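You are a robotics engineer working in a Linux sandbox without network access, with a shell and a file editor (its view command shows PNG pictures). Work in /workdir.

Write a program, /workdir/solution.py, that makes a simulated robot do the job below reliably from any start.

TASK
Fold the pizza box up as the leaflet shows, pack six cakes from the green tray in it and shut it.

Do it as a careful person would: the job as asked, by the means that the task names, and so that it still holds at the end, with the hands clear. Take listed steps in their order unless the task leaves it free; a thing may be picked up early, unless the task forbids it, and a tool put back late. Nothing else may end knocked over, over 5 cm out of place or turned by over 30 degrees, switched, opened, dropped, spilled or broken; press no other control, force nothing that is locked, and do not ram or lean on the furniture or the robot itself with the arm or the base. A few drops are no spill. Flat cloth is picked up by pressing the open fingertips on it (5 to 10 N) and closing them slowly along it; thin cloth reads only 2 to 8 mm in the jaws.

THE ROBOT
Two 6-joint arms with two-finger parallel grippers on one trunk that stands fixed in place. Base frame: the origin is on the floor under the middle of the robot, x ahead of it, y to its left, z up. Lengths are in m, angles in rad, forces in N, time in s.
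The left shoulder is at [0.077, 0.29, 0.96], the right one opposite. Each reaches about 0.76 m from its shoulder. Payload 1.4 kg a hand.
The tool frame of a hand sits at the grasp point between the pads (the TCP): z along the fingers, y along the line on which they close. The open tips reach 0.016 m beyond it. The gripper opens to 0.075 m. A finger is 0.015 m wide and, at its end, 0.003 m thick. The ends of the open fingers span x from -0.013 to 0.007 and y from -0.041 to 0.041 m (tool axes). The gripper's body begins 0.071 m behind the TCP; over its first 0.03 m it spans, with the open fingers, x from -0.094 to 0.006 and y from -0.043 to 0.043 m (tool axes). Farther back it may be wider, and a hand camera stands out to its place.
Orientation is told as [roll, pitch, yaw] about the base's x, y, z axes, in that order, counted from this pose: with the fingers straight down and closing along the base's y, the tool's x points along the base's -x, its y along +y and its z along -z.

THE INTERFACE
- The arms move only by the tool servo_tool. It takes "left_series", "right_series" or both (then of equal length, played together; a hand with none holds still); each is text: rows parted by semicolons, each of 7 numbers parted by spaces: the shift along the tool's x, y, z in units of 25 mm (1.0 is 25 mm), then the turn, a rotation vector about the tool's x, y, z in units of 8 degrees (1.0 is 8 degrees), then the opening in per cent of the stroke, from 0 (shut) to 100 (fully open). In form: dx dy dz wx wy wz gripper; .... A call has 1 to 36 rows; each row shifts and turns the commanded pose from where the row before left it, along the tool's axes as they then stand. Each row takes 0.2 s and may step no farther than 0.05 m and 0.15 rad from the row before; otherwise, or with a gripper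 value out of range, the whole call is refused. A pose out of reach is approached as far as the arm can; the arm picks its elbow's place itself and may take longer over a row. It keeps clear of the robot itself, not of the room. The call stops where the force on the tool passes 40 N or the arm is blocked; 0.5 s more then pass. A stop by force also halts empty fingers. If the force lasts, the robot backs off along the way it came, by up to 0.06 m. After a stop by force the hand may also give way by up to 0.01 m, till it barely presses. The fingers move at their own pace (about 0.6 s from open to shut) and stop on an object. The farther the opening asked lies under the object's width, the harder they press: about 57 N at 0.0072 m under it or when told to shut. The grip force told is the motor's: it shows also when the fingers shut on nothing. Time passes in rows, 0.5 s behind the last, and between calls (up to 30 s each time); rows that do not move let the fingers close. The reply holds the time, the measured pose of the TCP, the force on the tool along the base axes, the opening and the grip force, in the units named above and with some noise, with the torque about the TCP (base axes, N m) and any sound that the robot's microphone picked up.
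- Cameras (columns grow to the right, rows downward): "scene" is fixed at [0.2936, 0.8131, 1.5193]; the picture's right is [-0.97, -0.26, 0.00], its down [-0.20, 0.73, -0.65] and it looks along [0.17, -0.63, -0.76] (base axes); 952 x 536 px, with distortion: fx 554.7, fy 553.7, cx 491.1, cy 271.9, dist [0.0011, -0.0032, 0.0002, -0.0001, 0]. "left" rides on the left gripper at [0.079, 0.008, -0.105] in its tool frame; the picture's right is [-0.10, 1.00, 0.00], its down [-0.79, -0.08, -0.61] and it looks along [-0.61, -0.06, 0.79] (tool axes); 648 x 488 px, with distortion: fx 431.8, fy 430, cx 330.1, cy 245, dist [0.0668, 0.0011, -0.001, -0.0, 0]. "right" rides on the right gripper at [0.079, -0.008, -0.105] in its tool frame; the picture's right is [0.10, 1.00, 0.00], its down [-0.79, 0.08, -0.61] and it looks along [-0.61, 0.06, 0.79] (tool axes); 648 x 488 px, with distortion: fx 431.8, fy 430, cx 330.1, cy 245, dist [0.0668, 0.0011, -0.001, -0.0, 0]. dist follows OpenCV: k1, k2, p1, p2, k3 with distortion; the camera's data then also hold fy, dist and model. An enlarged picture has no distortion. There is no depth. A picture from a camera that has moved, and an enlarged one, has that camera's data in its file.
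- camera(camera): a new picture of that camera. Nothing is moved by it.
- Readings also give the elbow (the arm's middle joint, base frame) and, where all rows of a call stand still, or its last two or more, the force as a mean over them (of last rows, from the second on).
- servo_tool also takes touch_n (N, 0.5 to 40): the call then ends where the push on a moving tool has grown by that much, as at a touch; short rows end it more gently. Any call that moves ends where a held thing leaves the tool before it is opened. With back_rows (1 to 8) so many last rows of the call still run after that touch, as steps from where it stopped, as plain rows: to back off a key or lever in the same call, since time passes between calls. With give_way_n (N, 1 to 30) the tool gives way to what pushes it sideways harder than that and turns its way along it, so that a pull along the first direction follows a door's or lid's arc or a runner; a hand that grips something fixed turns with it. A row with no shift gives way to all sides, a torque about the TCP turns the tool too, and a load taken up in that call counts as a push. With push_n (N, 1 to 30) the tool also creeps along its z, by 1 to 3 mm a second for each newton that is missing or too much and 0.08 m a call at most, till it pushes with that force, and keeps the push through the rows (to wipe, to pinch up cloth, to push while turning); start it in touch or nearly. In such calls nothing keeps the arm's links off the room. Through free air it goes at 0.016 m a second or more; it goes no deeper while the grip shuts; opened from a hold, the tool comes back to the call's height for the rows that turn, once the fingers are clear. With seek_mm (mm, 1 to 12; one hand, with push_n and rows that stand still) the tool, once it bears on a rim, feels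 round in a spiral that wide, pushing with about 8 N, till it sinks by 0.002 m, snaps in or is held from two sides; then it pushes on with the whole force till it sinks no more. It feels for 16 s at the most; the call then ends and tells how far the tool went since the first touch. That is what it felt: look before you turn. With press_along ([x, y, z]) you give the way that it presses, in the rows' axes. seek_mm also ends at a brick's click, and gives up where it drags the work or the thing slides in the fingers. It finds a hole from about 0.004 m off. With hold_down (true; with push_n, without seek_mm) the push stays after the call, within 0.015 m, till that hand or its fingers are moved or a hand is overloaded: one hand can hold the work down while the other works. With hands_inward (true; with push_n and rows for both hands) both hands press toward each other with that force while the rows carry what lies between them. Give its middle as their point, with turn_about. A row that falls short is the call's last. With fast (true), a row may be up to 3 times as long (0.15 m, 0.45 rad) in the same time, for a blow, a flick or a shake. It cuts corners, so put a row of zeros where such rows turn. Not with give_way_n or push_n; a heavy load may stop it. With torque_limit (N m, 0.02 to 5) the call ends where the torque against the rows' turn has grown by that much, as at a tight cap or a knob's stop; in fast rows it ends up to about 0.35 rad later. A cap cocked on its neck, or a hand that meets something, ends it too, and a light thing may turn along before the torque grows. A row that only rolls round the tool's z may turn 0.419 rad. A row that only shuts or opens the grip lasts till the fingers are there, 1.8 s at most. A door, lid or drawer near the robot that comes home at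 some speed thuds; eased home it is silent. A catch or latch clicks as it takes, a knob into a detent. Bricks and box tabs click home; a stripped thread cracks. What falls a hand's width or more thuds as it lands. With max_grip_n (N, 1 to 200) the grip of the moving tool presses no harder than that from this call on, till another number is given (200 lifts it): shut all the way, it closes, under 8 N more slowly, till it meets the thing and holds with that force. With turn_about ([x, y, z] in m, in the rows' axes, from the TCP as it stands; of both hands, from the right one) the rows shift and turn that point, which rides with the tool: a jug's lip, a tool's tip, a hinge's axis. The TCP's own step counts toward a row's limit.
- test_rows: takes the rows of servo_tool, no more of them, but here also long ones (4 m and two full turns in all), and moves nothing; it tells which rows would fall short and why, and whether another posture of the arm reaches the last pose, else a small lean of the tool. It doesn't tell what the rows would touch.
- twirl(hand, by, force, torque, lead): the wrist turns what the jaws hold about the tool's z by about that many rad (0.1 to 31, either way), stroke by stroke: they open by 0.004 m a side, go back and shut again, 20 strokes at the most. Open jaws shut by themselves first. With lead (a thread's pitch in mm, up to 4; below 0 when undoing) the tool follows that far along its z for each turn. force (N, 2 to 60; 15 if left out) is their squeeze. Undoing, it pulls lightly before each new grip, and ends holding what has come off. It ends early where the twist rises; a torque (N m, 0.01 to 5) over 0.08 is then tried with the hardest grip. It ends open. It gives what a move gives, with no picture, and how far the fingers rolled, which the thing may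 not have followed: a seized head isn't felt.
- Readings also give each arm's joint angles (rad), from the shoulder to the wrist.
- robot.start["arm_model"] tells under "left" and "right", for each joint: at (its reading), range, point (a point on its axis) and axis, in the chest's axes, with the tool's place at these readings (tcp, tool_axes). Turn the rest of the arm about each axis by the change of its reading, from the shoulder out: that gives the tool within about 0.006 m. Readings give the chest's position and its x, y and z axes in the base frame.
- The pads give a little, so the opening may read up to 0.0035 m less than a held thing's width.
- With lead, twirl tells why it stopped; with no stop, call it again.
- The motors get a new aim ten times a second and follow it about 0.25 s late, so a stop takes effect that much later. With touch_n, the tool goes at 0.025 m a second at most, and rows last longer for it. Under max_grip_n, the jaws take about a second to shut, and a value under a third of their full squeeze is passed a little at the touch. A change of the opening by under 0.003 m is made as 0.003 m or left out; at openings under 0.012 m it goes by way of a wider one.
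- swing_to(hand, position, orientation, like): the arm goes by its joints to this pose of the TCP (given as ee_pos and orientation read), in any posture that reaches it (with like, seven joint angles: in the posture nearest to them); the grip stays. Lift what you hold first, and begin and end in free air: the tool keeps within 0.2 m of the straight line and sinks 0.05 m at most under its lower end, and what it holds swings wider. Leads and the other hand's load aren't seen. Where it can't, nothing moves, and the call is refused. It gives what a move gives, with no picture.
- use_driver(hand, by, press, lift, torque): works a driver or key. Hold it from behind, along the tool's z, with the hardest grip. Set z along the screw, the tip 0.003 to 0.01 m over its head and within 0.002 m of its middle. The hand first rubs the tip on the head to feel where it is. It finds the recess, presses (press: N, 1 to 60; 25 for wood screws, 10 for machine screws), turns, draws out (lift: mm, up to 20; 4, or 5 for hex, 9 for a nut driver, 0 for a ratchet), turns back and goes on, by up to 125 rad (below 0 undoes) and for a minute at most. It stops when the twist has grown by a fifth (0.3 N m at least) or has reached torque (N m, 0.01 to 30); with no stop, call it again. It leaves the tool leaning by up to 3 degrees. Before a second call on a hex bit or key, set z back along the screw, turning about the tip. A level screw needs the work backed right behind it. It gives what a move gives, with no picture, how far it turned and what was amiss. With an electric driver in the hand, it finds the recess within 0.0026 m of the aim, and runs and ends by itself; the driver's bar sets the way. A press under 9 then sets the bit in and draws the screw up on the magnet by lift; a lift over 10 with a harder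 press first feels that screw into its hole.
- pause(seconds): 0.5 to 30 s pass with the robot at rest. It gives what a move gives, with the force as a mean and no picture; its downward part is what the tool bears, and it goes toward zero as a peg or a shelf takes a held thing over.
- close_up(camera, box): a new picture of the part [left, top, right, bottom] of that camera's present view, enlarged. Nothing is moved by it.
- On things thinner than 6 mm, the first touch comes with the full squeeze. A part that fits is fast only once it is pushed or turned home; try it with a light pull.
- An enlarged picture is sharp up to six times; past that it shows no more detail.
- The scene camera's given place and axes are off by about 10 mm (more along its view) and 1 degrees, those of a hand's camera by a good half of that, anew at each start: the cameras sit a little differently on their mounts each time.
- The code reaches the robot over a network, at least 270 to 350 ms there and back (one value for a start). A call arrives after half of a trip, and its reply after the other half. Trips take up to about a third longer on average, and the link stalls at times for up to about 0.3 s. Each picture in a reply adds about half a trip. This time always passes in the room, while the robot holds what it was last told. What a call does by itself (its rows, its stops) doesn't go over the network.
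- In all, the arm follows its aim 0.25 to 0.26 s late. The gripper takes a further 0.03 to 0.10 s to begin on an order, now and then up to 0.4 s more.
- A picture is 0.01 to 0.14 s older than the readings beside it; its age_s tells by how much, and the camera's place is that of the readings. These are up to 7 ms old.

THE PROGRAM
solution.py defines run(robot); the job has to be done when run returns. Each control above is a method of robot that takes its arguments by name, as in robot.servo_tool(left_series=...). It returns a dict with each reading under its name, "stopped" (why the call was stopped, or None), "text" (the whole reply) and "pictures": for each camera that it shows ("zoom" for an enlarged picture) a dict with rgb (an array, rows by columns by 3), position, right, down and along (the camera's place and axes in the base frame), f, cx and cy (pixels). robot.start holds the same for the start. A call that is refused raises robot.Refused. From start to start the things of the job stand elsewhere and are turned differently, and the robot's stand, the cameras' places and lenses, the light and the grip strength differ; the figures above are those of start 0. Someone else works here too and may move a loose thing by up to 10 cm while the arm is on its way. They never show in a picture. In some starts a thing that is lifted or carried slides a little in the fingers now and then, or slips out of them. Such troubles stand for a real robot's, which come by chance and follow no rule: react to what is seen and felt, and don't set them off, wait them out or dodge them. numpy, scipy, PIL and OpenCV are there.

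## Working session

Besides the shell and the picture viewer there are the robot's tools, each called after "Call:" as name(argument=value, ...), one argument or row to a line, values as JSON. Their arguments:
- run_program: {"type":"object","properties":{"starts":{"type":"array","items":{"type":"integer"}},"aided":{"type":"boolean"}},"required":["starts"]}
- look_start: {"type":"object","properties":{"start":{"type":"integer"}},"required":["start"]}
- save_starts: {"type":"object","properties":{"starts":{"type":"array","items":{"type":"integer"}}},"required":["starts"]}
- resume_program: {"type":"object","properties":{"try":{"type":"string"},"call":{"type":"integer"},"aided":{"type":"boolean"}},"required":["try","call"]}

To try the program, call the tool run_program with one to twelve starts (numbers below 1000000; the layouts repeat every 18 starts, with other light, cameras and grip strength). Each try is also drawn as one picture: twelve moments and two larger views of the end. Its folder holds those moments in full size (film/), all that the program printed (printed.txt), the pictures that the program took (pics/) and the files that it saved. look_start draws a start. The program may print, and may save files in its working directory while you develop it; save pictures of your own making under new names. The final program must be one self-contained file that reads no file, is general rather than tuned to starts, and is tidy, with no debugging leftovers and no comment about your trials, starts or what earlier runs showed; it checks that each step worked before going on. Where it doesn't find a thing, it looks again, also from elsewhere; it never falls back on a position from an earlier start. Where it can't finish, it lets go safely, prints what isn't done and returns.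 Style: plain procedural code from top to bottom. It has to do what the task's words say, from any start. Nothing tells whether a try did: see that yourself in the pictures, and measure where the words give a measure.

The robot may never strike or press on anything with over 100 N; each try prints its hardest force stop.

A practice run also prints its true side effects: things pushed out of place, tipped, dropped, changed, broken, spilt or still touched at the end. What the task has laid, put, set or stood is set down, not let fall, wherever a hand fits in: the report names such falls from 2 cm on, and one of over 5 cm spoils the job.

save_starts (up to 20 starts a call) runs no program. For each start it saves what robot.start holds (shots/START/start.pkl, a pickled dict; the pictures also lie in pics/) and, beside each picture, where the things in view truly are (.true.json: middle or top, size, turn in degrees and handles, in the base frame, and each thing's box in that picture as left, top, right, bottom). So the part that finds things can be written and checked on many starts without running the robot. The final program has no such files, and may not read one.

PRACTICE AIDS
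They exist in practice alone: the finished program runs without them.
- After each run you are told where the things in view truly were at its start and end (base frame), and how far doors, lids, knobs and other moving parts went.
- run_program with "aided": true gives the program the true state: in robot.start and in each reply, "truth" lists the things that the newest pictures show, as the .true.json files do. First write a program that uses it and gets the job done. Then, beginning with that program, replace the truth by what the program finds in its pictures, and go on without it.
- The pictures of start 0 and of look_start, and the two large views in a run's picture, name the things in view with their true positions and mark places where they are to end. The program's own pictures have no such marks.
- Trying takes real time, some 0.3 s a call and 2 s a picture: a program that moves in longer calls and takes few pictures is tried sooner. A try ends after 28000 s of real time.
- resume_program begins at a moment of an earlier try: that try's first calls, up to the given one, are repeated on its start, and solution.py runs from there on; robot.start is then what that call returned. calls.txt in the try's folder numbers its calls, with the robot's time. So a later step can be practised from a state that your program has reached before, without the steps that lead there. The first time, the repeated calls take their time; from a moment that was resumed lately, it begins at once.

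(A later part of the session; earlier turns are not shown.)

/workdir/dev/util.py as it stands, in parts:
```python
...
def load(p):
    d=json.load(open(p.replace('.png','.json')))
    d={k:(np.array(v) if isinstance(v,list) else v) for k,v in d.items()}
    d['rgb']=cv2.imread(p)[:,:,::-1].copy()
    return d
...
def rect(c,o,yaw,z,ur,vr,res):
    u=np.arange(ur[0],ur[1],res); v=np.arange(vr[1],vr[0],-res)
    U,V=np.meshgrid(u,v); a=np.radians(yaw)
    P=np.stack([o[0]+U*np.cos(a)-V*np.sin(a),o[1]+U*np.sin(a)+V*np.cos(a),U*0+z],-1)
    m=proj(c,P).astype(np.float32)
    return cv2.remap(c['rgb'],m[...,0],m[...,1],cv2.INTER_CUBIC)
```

View /tmp/a.png

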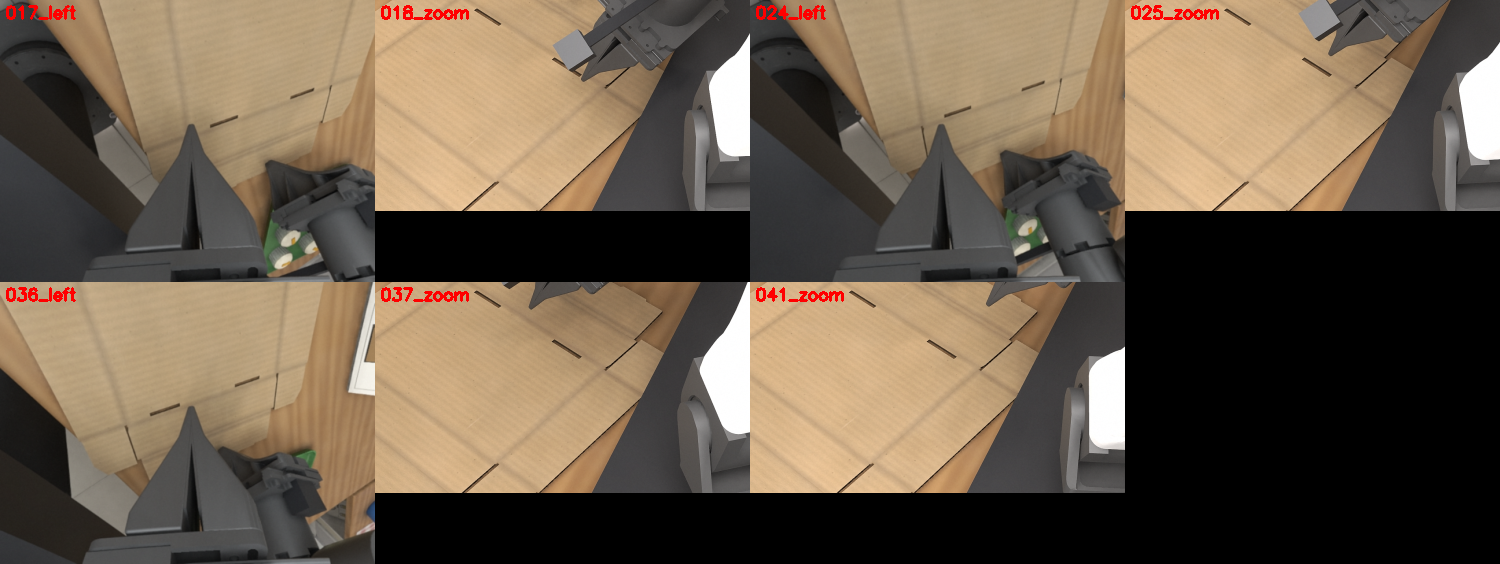

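```bash
cd /workdir; ls; ls dev runs; cat dev/kin.py dev/mot.py dev/dbg.py
```

```text
__pycache__
dev
pics
runs
shots
solution.py
start0
dev:
dbg.py
e1.py
e2.py
e3.py
e4.py
geo.py
kin.py
mk.sh
mot.py
sheet.py
util.py

runs:
002_start13
003_start13
004_start3
005_start3
006_start3
007_start3
008_start3
009_start3
010_start3
011_start3
012_start13
import numpy as np, cv2
from scipy.spatial.transform import Rotation as Ro
DOWN = np.diag([-1.0, 1.0, -1.0])
SIDE = {'left': 1.0, 'right': -1.0}
def rot(axis, deg):
    axis = np.asarray(axis, float)
    return Ro.from_rotvec(axis / np.linalg.norm(axis) * np.radians(deg)).as_matrix()
def unit(v):
    v = np.asarray(v, float)
    return v / np.linalg.norm(v)
def joints(hand, p, R):
    """Joint angles and the least margin (rad) to a joint's limit; negative when out of reach."""
    w = p + R @ np.array([-0.0441, 0.0, -0.1665]) - np.array([0.06, 0.3 * SIDE[hand], 0.96])
    az = np.arctan2(w[1], w[0])
    out = np.array([np.cos(az), np.sin(az), 0.0])
    lat = np.array([-np.sin(az), np.cos(az), 0.0])
    z = R[:, 2]
    phi = np.arctan2(z @ out, z[2]) % (2 * np.pi)
    swing = np.arcsin(np.clip(z @ lat, -1, 1))
    a5 = np.array([0, 0, np.sin(phi)]) - np.cos(phi) * out
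    roll = np.arctan2(a5 @ R[:, 1], -a5 @ R[:, 0])
    r = w @ out - 0.02 - 0.074 * np.sin(phi)
    h = w[2] - 0.074 * np.cos(phi)
    d = np.hypot(r, h)
    l1, l2 = 0.264, 0.2522
    bend = np.arccos(np.clip((d * d - l1 * l1 - l2 * l2) / (2 * l1 * l2), -1, 1))
    q2 = np.arctan2(r, h) - np.arctan2(l2 * np.sin(bend), l1 + l2 * np.cos(bend))
    q3 = bend + 0.2405
    q4 = phi - q2 - q3
    margin = min(2.059 - q2, q2 + 1.535, 3.054 - q3, 1.535 - abs(q4), 1.535 - abs(swing), 2.059 - abs(roll), (l1 + l2 - d) * 8)
    return np.array([az, q2, q3, q4, swing, roll]), margin
def jacobian(hand, p, R):
    """Tool motion (shift, turn) for each joint's turn."""
    az, q2, q3, q4, swing, roll = joints(hand, p, R)[0]
    out = np.array([np.cos(az), np.sin(az), 0.0])
    lat = np.array([-np.sin(az), np.cos(az), 0.0])
    up = np.array([0.0, 0.0, 1.0])
    along = lambda a: np.sin(a) * out + np.cos(a) * up
    p1 = np.array([0.06, 0.3 * SIDE[hand], 0.96])
    p2 = p1 + 0.02 * out
    p3 = p2 + 0.264 * along(q2)
    p4 = p3 + 0.2522 * along(q2 + q3 - 0.2405)
    p5 = p4 + 0.074 * along(q2 + q3 + q4)
    axes = [up, lat, lat, lat, np.cross(along(q2 + q3 + q4), lat), -R[:, 2]]
    return np.array([[*np.cross(a, p - o), *a] for a, o in zip(axes, [p1, p2, p3, p4, p5, p5])]).T
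S = {}
HANDS = ('left', 'right')
def read(hand):
    r = S['reply']
    return np.array(r[hand + '_ee_pos']), Ro.from_euler('xyz', r[hand + '_orientation']).as_matrix() @ DOWN
def begin(robot):
    S['robot'] = robot
    S['reply'] = robot.start
    for h in HANDS:
        S[h] = (*read(h), min(100.0, robot.start[h + '_grip_width'] / 0.00075))
def between(a, b, step=0.03, turn=0.12, least=1):
    w = Ro.from_matrix(a[1].T @ b[1]).as_rotvec()
    n = int(max(least, np.ceil(np.linalg.norm(b[0] - a[0]) / step), np.ceil(np.linalg.norm(w) / turn)))
    return [(a[0] + (b[0] - a[0]) * k / n, a[1] @ Ro.from_rotvec(w * k / n).as_matrix(), a[2] + (b[2] - a[2]) * k / n) for k in range(1, n + 1)]
def through(hand, poses, step=0.03, turn=0.12):
    out, a = [], S[hand]
    for b in poses:
        out += between(a, b, step, turn)
        a = b
    return out
def play(paths, **options):
    n = max(len(p) for p in paths.values())
    paths = {h: list(p) + [p[-1]] * (n - len(p)) for h, p in paths.items()}
    for h, p in paths.items():
        m = [joints(h, a[0], a[1])[1] for a in p]
        if min(m) < 0.02: print('REACH', h, np.round(min(m), 2), np.argmin(m), n, np.round(joints(h, *p[np.argmin(m)][:2])[0], 2))
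    for i in range(0, n, 36):
        series = {}
        for h, path in paths.items():
            rows, a = [], S[h]
            for b in path[i:i + 36]:
                row = [*(a[1].T @ (b[0] - a[0]) / 0.025), *(Ro.from_matrix(a[1].T @ b[1]).as_rotvec(degrees=True) / 8), np.clip(b[2], 0, 100)]
                rows.append(' '.join('%.5f' % x for x in row))
                a = b
            series[h + '_series'] = ';'.join(rows)
            S[h] = a
        r = S['reply'] = S['robot'].servo_tool(**series, **options)
        log()
        extra = [l for l in r['text'].split('\n') if not l.startswith(('time', 'left_', 'right_', 'chest', 'left joints', 'right joints'))]
        if extra: print('  >>', extra)
        if r['stopped'] or 'commanded pose' in r['text']:
            for h in paths:
                S[h] = (*read(h), S[h][2])
            return False
    return True
def go(hand, *poses, step=0.03, turn=0.12, **options):
    return play({hand: through(hand, poses, step, turn)}, **options)
TIP = np.array([0, 0, 0.016])
def truth():
    return {t['name'].replace('pizza box ', ''): t for t in S['reply'].get('truth', []) if t['name'] != 'cake'}
def tbox():
    T = truth(); b = T['pizza box']
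    return np.array([*b['centre'][:2], 0.74]), rot([0, 0, 1], b['yaw'])
def show(tag='', hands=HANDS):
    T = truth(); r = S['reply']; s = '%s t=%.0f' % (tag, r['time'] if 'time' in r else -1)
    if 'pizza box' in T: b = T['pizza box']; s += ' box %s %s tilt %s' % (b['centre'], b['yaw'], b['tilt'])
    ab = lambda n: ''.join(w[0] for w in n.split()).upper()
    s += ' ' + ' '.join('%s=%.0f' % (ab(n), t['now']) for n, t in T.items() if 'now' in t and abs(t['now']) > 0.6)
    for h in hands:
        p, R = read(h); o, B = S['box']
        s += ' | %s tcp %s cmd %s F %s g %.1f' % (h[0], np.round(B.T @ (p - o) * 1000).astype(int), np.round(B.T @ (S[h][0] - o) * 1000).astype(int), np.round(B.T @ r[h + '_wrist_force']).astype(int), r[h + '_grip_width'] * 1000)
    print(s)
def snap(uvz=(0, 0, 0), size=0.15):
    o, B = S['box']; c = S['scene']
    q = o + B @ np.array(uvz) / 1000 - c['position']; d = q @ c['along']
    x = q @ c['right'] / d * c['f'] + c['cx']; y = q @ c['down'] / d * c['f'] + c['cy']; s = size / d * c['f']
    r = S['robot'].close_up(camera='scene', box=[int(max(0, x - s * 1.77)), int(max(0, y - s)), int(min(951, x + s * 1.77)), int(min(535, y + s))])
    if 'truth' in r: S['reply'] = dict(S['reply'], truth=r['truth'])
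def at(uvz, R, g=0, tip=TIP):
    o, B = S['box']
    return (o + B @ np.array(uvz, float) / 1000 - B @ R @ tip, B @ R, g)
def tool(yaw, lean_dir=0, lean=0):
    """Fingers down, turned by yaw; the body leans by `lean` toward the direction lean_dir (box frame, degrees)."""
    a = np.radians(lean_dir)
    return rot([-np.sin(a), np.cos(a), 0], lean) @ rot([0, 0, 1], yaw) @ DOWN
def setup(robot):
    begin(robot)
    if 'scene' not in robot.start.get('pictures', {}):
        r = robot.camera(camera='scene'); S['scene'] = r['pictures']['scene']; S['reply'] = dict(S['reply'], truth=r.get('truth', []))
    else: S['scene'] = robot.start['pictures']['scene']
    S['box'] = tbox()
import pickle
LOG = []
def log():
    LOG.append(({k: v for k, v in S['reply'].items() if k != 'pictures'}, {h: S[h] for h in HANDS}))
    pickle.dump(LOG, open('log.pkl', 'wb'))
def still(h, n=4, **k): return play({h: [S[h]] * n}, **k)
```

```bash
cd /workdir; cat dev/util.py dev/sheet.py dev/mk.sh; cat dev/e3.py dev/e4.py
```

```text
import cv2,json,numpy as np
def load(p):
    d=json.load(open(p.replace('.png','.json')))
    d={k:(np.array(v) if isinstance(v,list) else v) for k,v in d.items()}
    d['rgb']=cv2.imread(p)[:,:,::-1].copy()
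    return d
def proj(c,P):
    P=np.asarray(P,float); Q=(P-c['position'])@np.array([c['right'],c['down'],c['along']]).T
    x=Q[...,0]/Q[...,2]; y=Q[...,1]/Q[...,2]
    if 'dist' in c:
        k1,k2,p1,p2,k3=c['dist']; r=x*x+y*y; g=1+k1*r+k2*r*r+k3*r**3
        x,y=x*g+2*p1*x*y+p2*(r+2*x*x), y*g+p1*(r+2*y*y)+2*p2*x*y
    return np.stack([x*c['f']+c['cx'],y*c.get('fy',c['f'])+c['cy']],-1)
def rect(c,o,yaw,z,ur,vr,res):
    u=np.arange(ur[0],ur[1],res); v=np.arange(vr[1],vr[0],-res)
    U,V=np.meshgrid(u,v); a=np.radians(yaw)
    P=np.stack([o[0]+U*np.cos(a)-V*np.sin(a),o[1]+U*np.sin(a)+V*np.cos(a),U*0+z],-1)
    m=proj(c,P).astype(np.float32)
    return cv2.remap(c['rgb'],m[...,0],m[...,1],cv2.INTER_CUBIC)
import cv2,numpy as np,glob,sys
run=sorted(glob.glob('/workdir/runs/%s*'%(sys.argv[1] if sys.argv[1]!='l' else '')))[-1]
pat=sys.argv[2] if len(sys.argv)>2 else 'zoom'
F=[f for f in sorted(glob.glob(run+'/pics/*.png'),key=lambda f:int(f.split('/')[-1].split('_')[0])) if any(p in f.split('/')[-1] for p in pat.split(','))]
if len(sys.argv)>3: F=eval('F['+sys.argv[3]+']') if ':' in sys.argv[3] else [F[int(i)] for i in sys.argv[3].split(',')]
cols=int(sys.argv[4]) if len(sys.argv)>4 else 3
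W=int(sys.argv[5]) if len(sys.argv)>5 else 1500//cols
I=[]
for f in F:
    im=cv2.imread(f); im=cv2.resize(im,(W,int(im.shape[0]*W/im.shape[1])),interpolation=cv2.INTER_AREA)
    cv2.putText(im,f.split('/')[-1][:-4],(5,18),0,.55,(0,0,255),2); I.append(im)
H=max(i.shape[0] for i in I); I=[cv2.copyMakeBorder(i,0,H-i.shape[0],0,0,0) for i in I]
while len(I)%cols: I.append(I[0]*0)
cv2.imwrite('/tmp/a.png',np.vstack([np.hstack(I[k:k+cols]) for k in range(0,len(I),cols)])); print(run,len(F))
#!/bin/bash
cd /workdir; cat dev/kin.py dev/mot.py dev/dbg.py dev/$1 > solution.py; python3 -m py_compile solution.py
def pinch(u_in, z_in, v, lean, gap, side=-1, yaw=-90, g=None):
    """inner fingertip at (u_in, v, z_in); outer finger `gap` mm away toward side; body leans inward."""
    R = tool(yaw, 0 if side < 0 else 180, lean)
    s = np.sign((tool(yaw)[:, 1])[0]) * -side
    return at((u_in, v, z_in), R, gap / 0.75 if g is None else g, tip=TIP + np.array([0, s * gap / 2000, 0]))
def still(h, n=4, **k): play({h: [S[h]] * n}, **k)
def run(robot):
    setup(robot)
    go('left', pinch(-72, 90, 0, 0, 75))
    for U,a,g,hold in [(-66,25,20,0),(-60,25,20,0),(-55,25,15,0),(-55,25,15,5),(-55,25,6,0),(-55,25,6,0)]:
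        S['box'] = tbox()
        go('left', pinch(U, 60, 0, 10, 75), pinch(U, -12, 0, 10, 75),step=0.015)
        go('left', pinch(U, -22, 0, a, 60), pinch(U, -28, 0, a, g), step=0.004,turn=0.08,max_grip_n=20); still('left'); show('over', ['left']); print(S['reply']['left_grip_force'])
        if hold: robot.pause(seconds=hold)
        if hold: snap((-100,0,30),0.1)
        go('left', pinch(U, -15, 0, 15, 75), step=0.008); still('left',2); go('left', pinch(U, 60, 0, 10, 75), step=0.02,turn=0.08); show('  rel', ['left'])
def run(robot):
    setup(robot)
    o,B=S['box']
    Rl = tool(-90,180,25); Rr = tool(50, -130, 25)
    go('left', at((-168, -10, 100), Rl))
    go('right', at((0, -160, 100), Rr)); go('right', at((0, -160, 15), Rr))
    for z in [0,-10,-20,-30]:
        go('right', at((0, -160, z), Rr), step=0.005); show('hold',['right'])
    go('left', at((-168, -10, 15), Rl))
    for z in [0, -8]:
        go('left', at((-168, -10, z), Rl), step=0.005); show('down', ['left'])
    for u in [-150,-135,-125]:
        go('left', at((u, -10, -5), Rl), step=0.005); show('in', ['left'])
    robot.camera(camera='left'); snap((-100,0,30),0.1)
    for a in [0,10,20,30,45,60,75,90,105,120,135,150,160]:
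        t = np.radians(a); pre=np.interp(a,[0,45,90],[25,18,5])
        r=np.interp(a,[0,45,90],[51,42,38])
        go('left', at((-101.5 - r * np.cos(t)+pre, -10, r * np.sin(t)), Rl), step=0.005); show('arc %d'%a, ['left'])
        if a in (30,150): robot.camera(camera='left'); snap((-100,0,30),0.1)
    go('left', at((-100, -10, 60), Rl), at((-150, -10, 80), Rl), step=0.01); show('back')
    snap((-100,0,30),0.1)
```

View /workdir/start0/pics/000_scene.png

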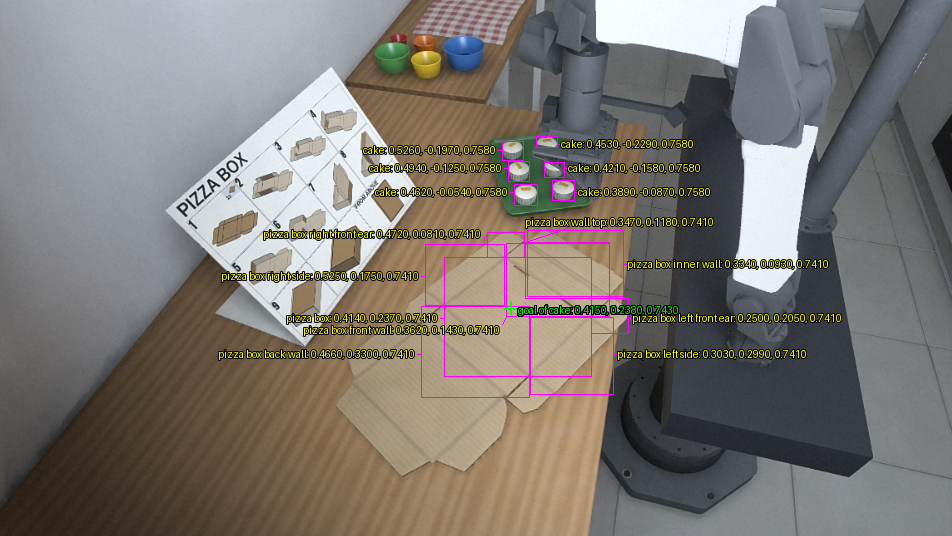

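```bash
cd /workdir; ls runs/002_start13/pics runs/003_start13/pics runs/012_start13; python3 dev/sheet.py 002 zoom 0:12 3; cat dev/geo.py; python3 -c "
import json
d=json.load(open('shots/0/pics/000_scene.true.json')) if False else None
"; ls shots/0 pics | head -30
```

```text
runs/002_start13/pics:
000_left.json
000_left.png
000_right.json
000_right.png
000_scene.json
000_scene.png
001_zoom.json
001_zoom.png
002_zoom.json
002_zoom.png
003_zoom.json
003_zoom.png
004_zoom.json
004_zoom.png
005_zoom.json
005_zoom.png
006_zoom.json
006_zoom.png
007_zoom.json
007_zoom.png
008_zoom.json
008_zoom.png
009_zoom.json
009_zoom.png
010_zoom.json
010_zoom.png
012_left.json
012_left.png

runs/003_start13/pics:
000_left.json
000_left.png
000_right.json
000_right.png
000_scene.json
000_scene.png
018_zoom.json
018_zoom.png
020_zoom.json
020_zoom.png
022_left.json
022_left.png
024_zoom.json
024_zoom.png
027_zoom.json
027_zoom.png
030_zoom.json
030_zoom.png
032_zoom.json
032_zoom.png
035_left.json
035_left.png
051_zoom.json
051_zoom.png
052_left.json
052_left.png

runs/012_start13:
calls.txt
film
film.png
log.pkl
pics
printed.txt
solution.py
/workdir/runs/002_start13 10
import json,numpy as np,collections,glob
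acc=collections.defaultdict(list)
for i in range(18):
    T={}
    for c in ['scene','left','right']:
        for t in json.load(open(f'shots/{i}/pics/000_{c}.true.json'))['things']: T[t['name']]=t
    b=T['pizza box']; o=np.array(b['centre'][:2])
    d=np.array(T['pizza box right side']['centre'][:2])-np.array(T['pizza box left side']['centre'][:2]) if 'pizza box left side' in T and 'pizza box right side' in T else None
    a=np.arctan2(d[1],d[0]) if d is not None else np.radians(b['yaw'])
    R=np.array([[np.cos(a),np.sin(a)],[-np.sin(a),np.cos(a)]])
    for n,t in T.items():
        if n.startswith('pizza box '):
            for k in ['centre','pivot','top']:
                if k in t: acc[n,k].append(R@(np.array(t[k][:2])-o))
            if 'handles' in t: acc[n,'h'].append(R@(np.array(t['handles'][0][:2])-o))
            if 'shut_open' in t: acc[n,'so'].append(t['shut_open'])
for k in sorted(acc): print(k,len(acc[k]),np.round(np.mean(acc[k],0)*(1000 if k[1]!='so' else 1),1))
pics:

shots/0:
pics
start.pkl
```

View /tmp/a.png

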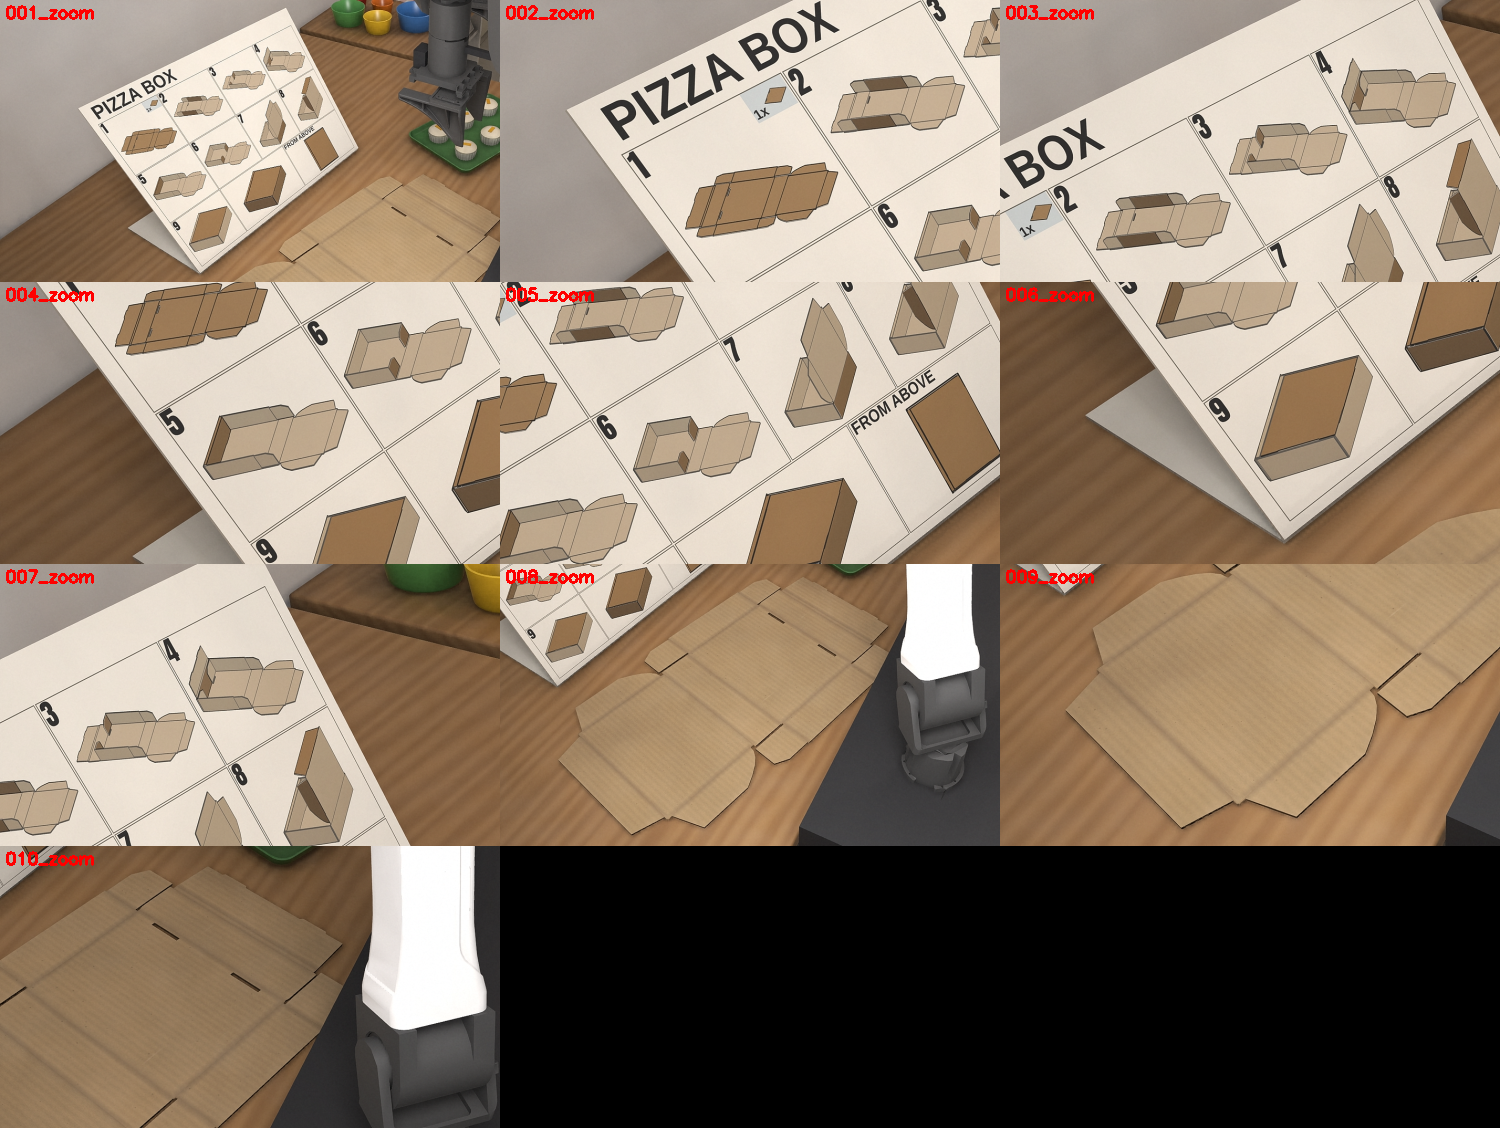

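```bash
cd /workdir; cat > dev/lay.py <<'E'
import sys; sys.path.insert(0,'dev')
from util import *
I=[]
for i in range(18):
    c=load(f'shots/{i}/pics/000_scene.png')
    im=rect(c,[0,0],0,0.741,(0.0,0.9),(-0.5,0.75),0.003)[:,:,::-1].copy()
    g=np.clip(110/np.median(im[im>0]),0.8,3); im=np.clip(im*g,0,255).astype(np.uint8)
    P=lambda x,y:(int(x/0.003),int((0.75-y)/0.003))
    for s in (1,-1):
        cv2.circle(im,P(0.06,0.3*s),3,(0,0,255),-1); cv2.circle(im,P(0.06,0.3*s),180,(0,0,255),1)
    cv2.putText(im,str(i),(5,25),0,.8,(0,255,255),2)
    I.append(im)
cv2.imwrite('/tmp/a.png',np.vstack([np.hstack(I[k:k+6]) for k in range(0,18,6)]))
E
python3 dev/lay.py; python3 -c "
import json
d=json.load(open('shots/3/pics/000_scene.true.json'))
for t in d['things']: print(t)
" | cut -c1-330
```

```text
{'name': 'pizza box', 'centre': [0.435, 0.186, 0.741], 'size': [0.203, 0.163, 0.003], 'yaw': 6.0, 'tilt': 0, 'foot_top_z': [0.74, 0.743], 'box': [434, 263, 557, 349]}
{'name': 'cake', 'centre': [0.452, -0.251, 0.758], 'size': [0.046, 0.046, 0.028], 'yaw': -1.0, 'tilt': 0, 'foot_top_z': [0.744, 0.771], 'box': [552, 166, 571, 181]}
{'name': 'pizza box inside', 'top': [0.435, 0.188, 0.743], 'size': [0.176, 0.126], 'yaw': 6.0}
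{'name': 'cake', 'centre': [0.454, -0.173, 0.758], 'size': [0.046, 0.046, 0.028], 'yaw': -1.0, 'tilt': 0, 'foot_top_z': [0.744, 0.771], 'box': [540, 183, 560, 201]}
{'name': 'cake', 'centre': [0.376, -0.093, 0.758], 'size': [0.046, 0.046, 0.028], 'yaw': -1.0, 'tilt': 0, 'foot_top_z': [0.744, 0.771], 'box': [560, 211, 581, 230]}
{'name': 'cake', 'centre': [0.374, -0.171, 0.758], 'size': [0.046, 0.046, 0.028], 'yaw': -1.0, 'tilt': 0, 'foot_top_z': [0.744, 0.771], 'box': [572, 193, 590, 210]}
{'name': 'cake', 'centre': [0.372, -0.249, 0.758], 'size': [0.046, 0.046, 0.028], 'yaw': -1.0, 'tilt': 0, 'foot_top_z': [0.744, 0.771], 'box': [583, 174, 593, 179]}
{'name': 'cake', 'centre': [0.456, -0.095, 0.758], 'size': [0.046, 0.046, 0.028], 'yaw': -1.0, 'tilt': 0, 'foot_top_z': [0.744, 0.771], 'box': [528, 201, 548, 220]}
{'name': 'green tray', 'centre': [0.414, -0.172, 0.747], 'size': [0.18, 0.26, 0.014], 'yaw': -1.0, 'tilt': 0, 'foot_top_z': [0.74, 0.754], 'box': [512, 161, 599, 242]}
{'name': 'pizza box left front ear', 'centre': [0.32, 0.066, 0.741], 'handles': [[0.333, 0.045, 0.741]], 'moves': 'turns', 'axis': [-0.99, -0.11, 0.0], 'pivot': [0.316, 0.095, 0.741], 'now': -0.0, 'shut_open': [90.0, 0.0], 'box': [558, 266, 583, 292]}
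{'name': 'pizza box left side', 'centre': [0.308, 0.173, 0.741], 'moves': 'turns', 'axis': [-0.11, 0.99, 0.0], 'pivot': [0.334, 0.176, 0.741], 'now': 0.0, 'shut_open': [90.0, 0.0], 'box': [536, 286, 580, 355]}
{'name': 'pizza box front wall', 'centre': [0.446, 0.08, 0.741], 'moves': 'turns', 'axis': [-0.99, -0.11, 0.0], 'pivot': [0.444, 0.105, 0.741], 'now': -0.0, 'shut_open': [90.0, 0.0], 'box': [464, 247, 563, 285]}
{'name': 'pizza box wall top', 'centre': [0.449, 0.051, 0.741], 'moves': 'turns', 'axis': [-0.99, -0.11, 0.0], 'pivot': [0.449, 0.055, 0.741], 'now': -0.0, 'shut_open': [90.0, 0.0], 'box': [474, 245, 561, 268]}
{'name': 'pizza box left back ear', 'centre': [0.297, 0.279, 0.741], 'handles': [[0.305, 0.302, 0.741]], 'moves': 'turns', 'axis': [0.99, 0.11, 0.0], 'pivot': [0.3, 0.251, 0.741], 'now': 0.0, 'shut_open': [90.0, 0.0], 'box': [529, 348, 562, 380]}
{'name': 'pizza box inner wall', 'centre': [0.452, 0.023, 0.741], 'handles': [[0.454, 0.006, 0.741]], 'moves': 'turns', 'axis': [-0.99, -0.11, 0.0], 'pivot': [0.45, 0.048, 0.741], 'now': -0.0, 'shut_open': [90.0, 0.0], 'box': [474, 231, 565, 265]}
{'name': 'pizza box back wall', 'centre': [0.424, 0.293, 0.741], 'moves': 'turns', 'axis': [0.99, 0.11, 0.0], 'pivot': [0.426, 0.268, 0.741], 'now': -0.0, 'shut_open': [90.0, 0.0], 'box': [423, 321, 535, 372]}
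```

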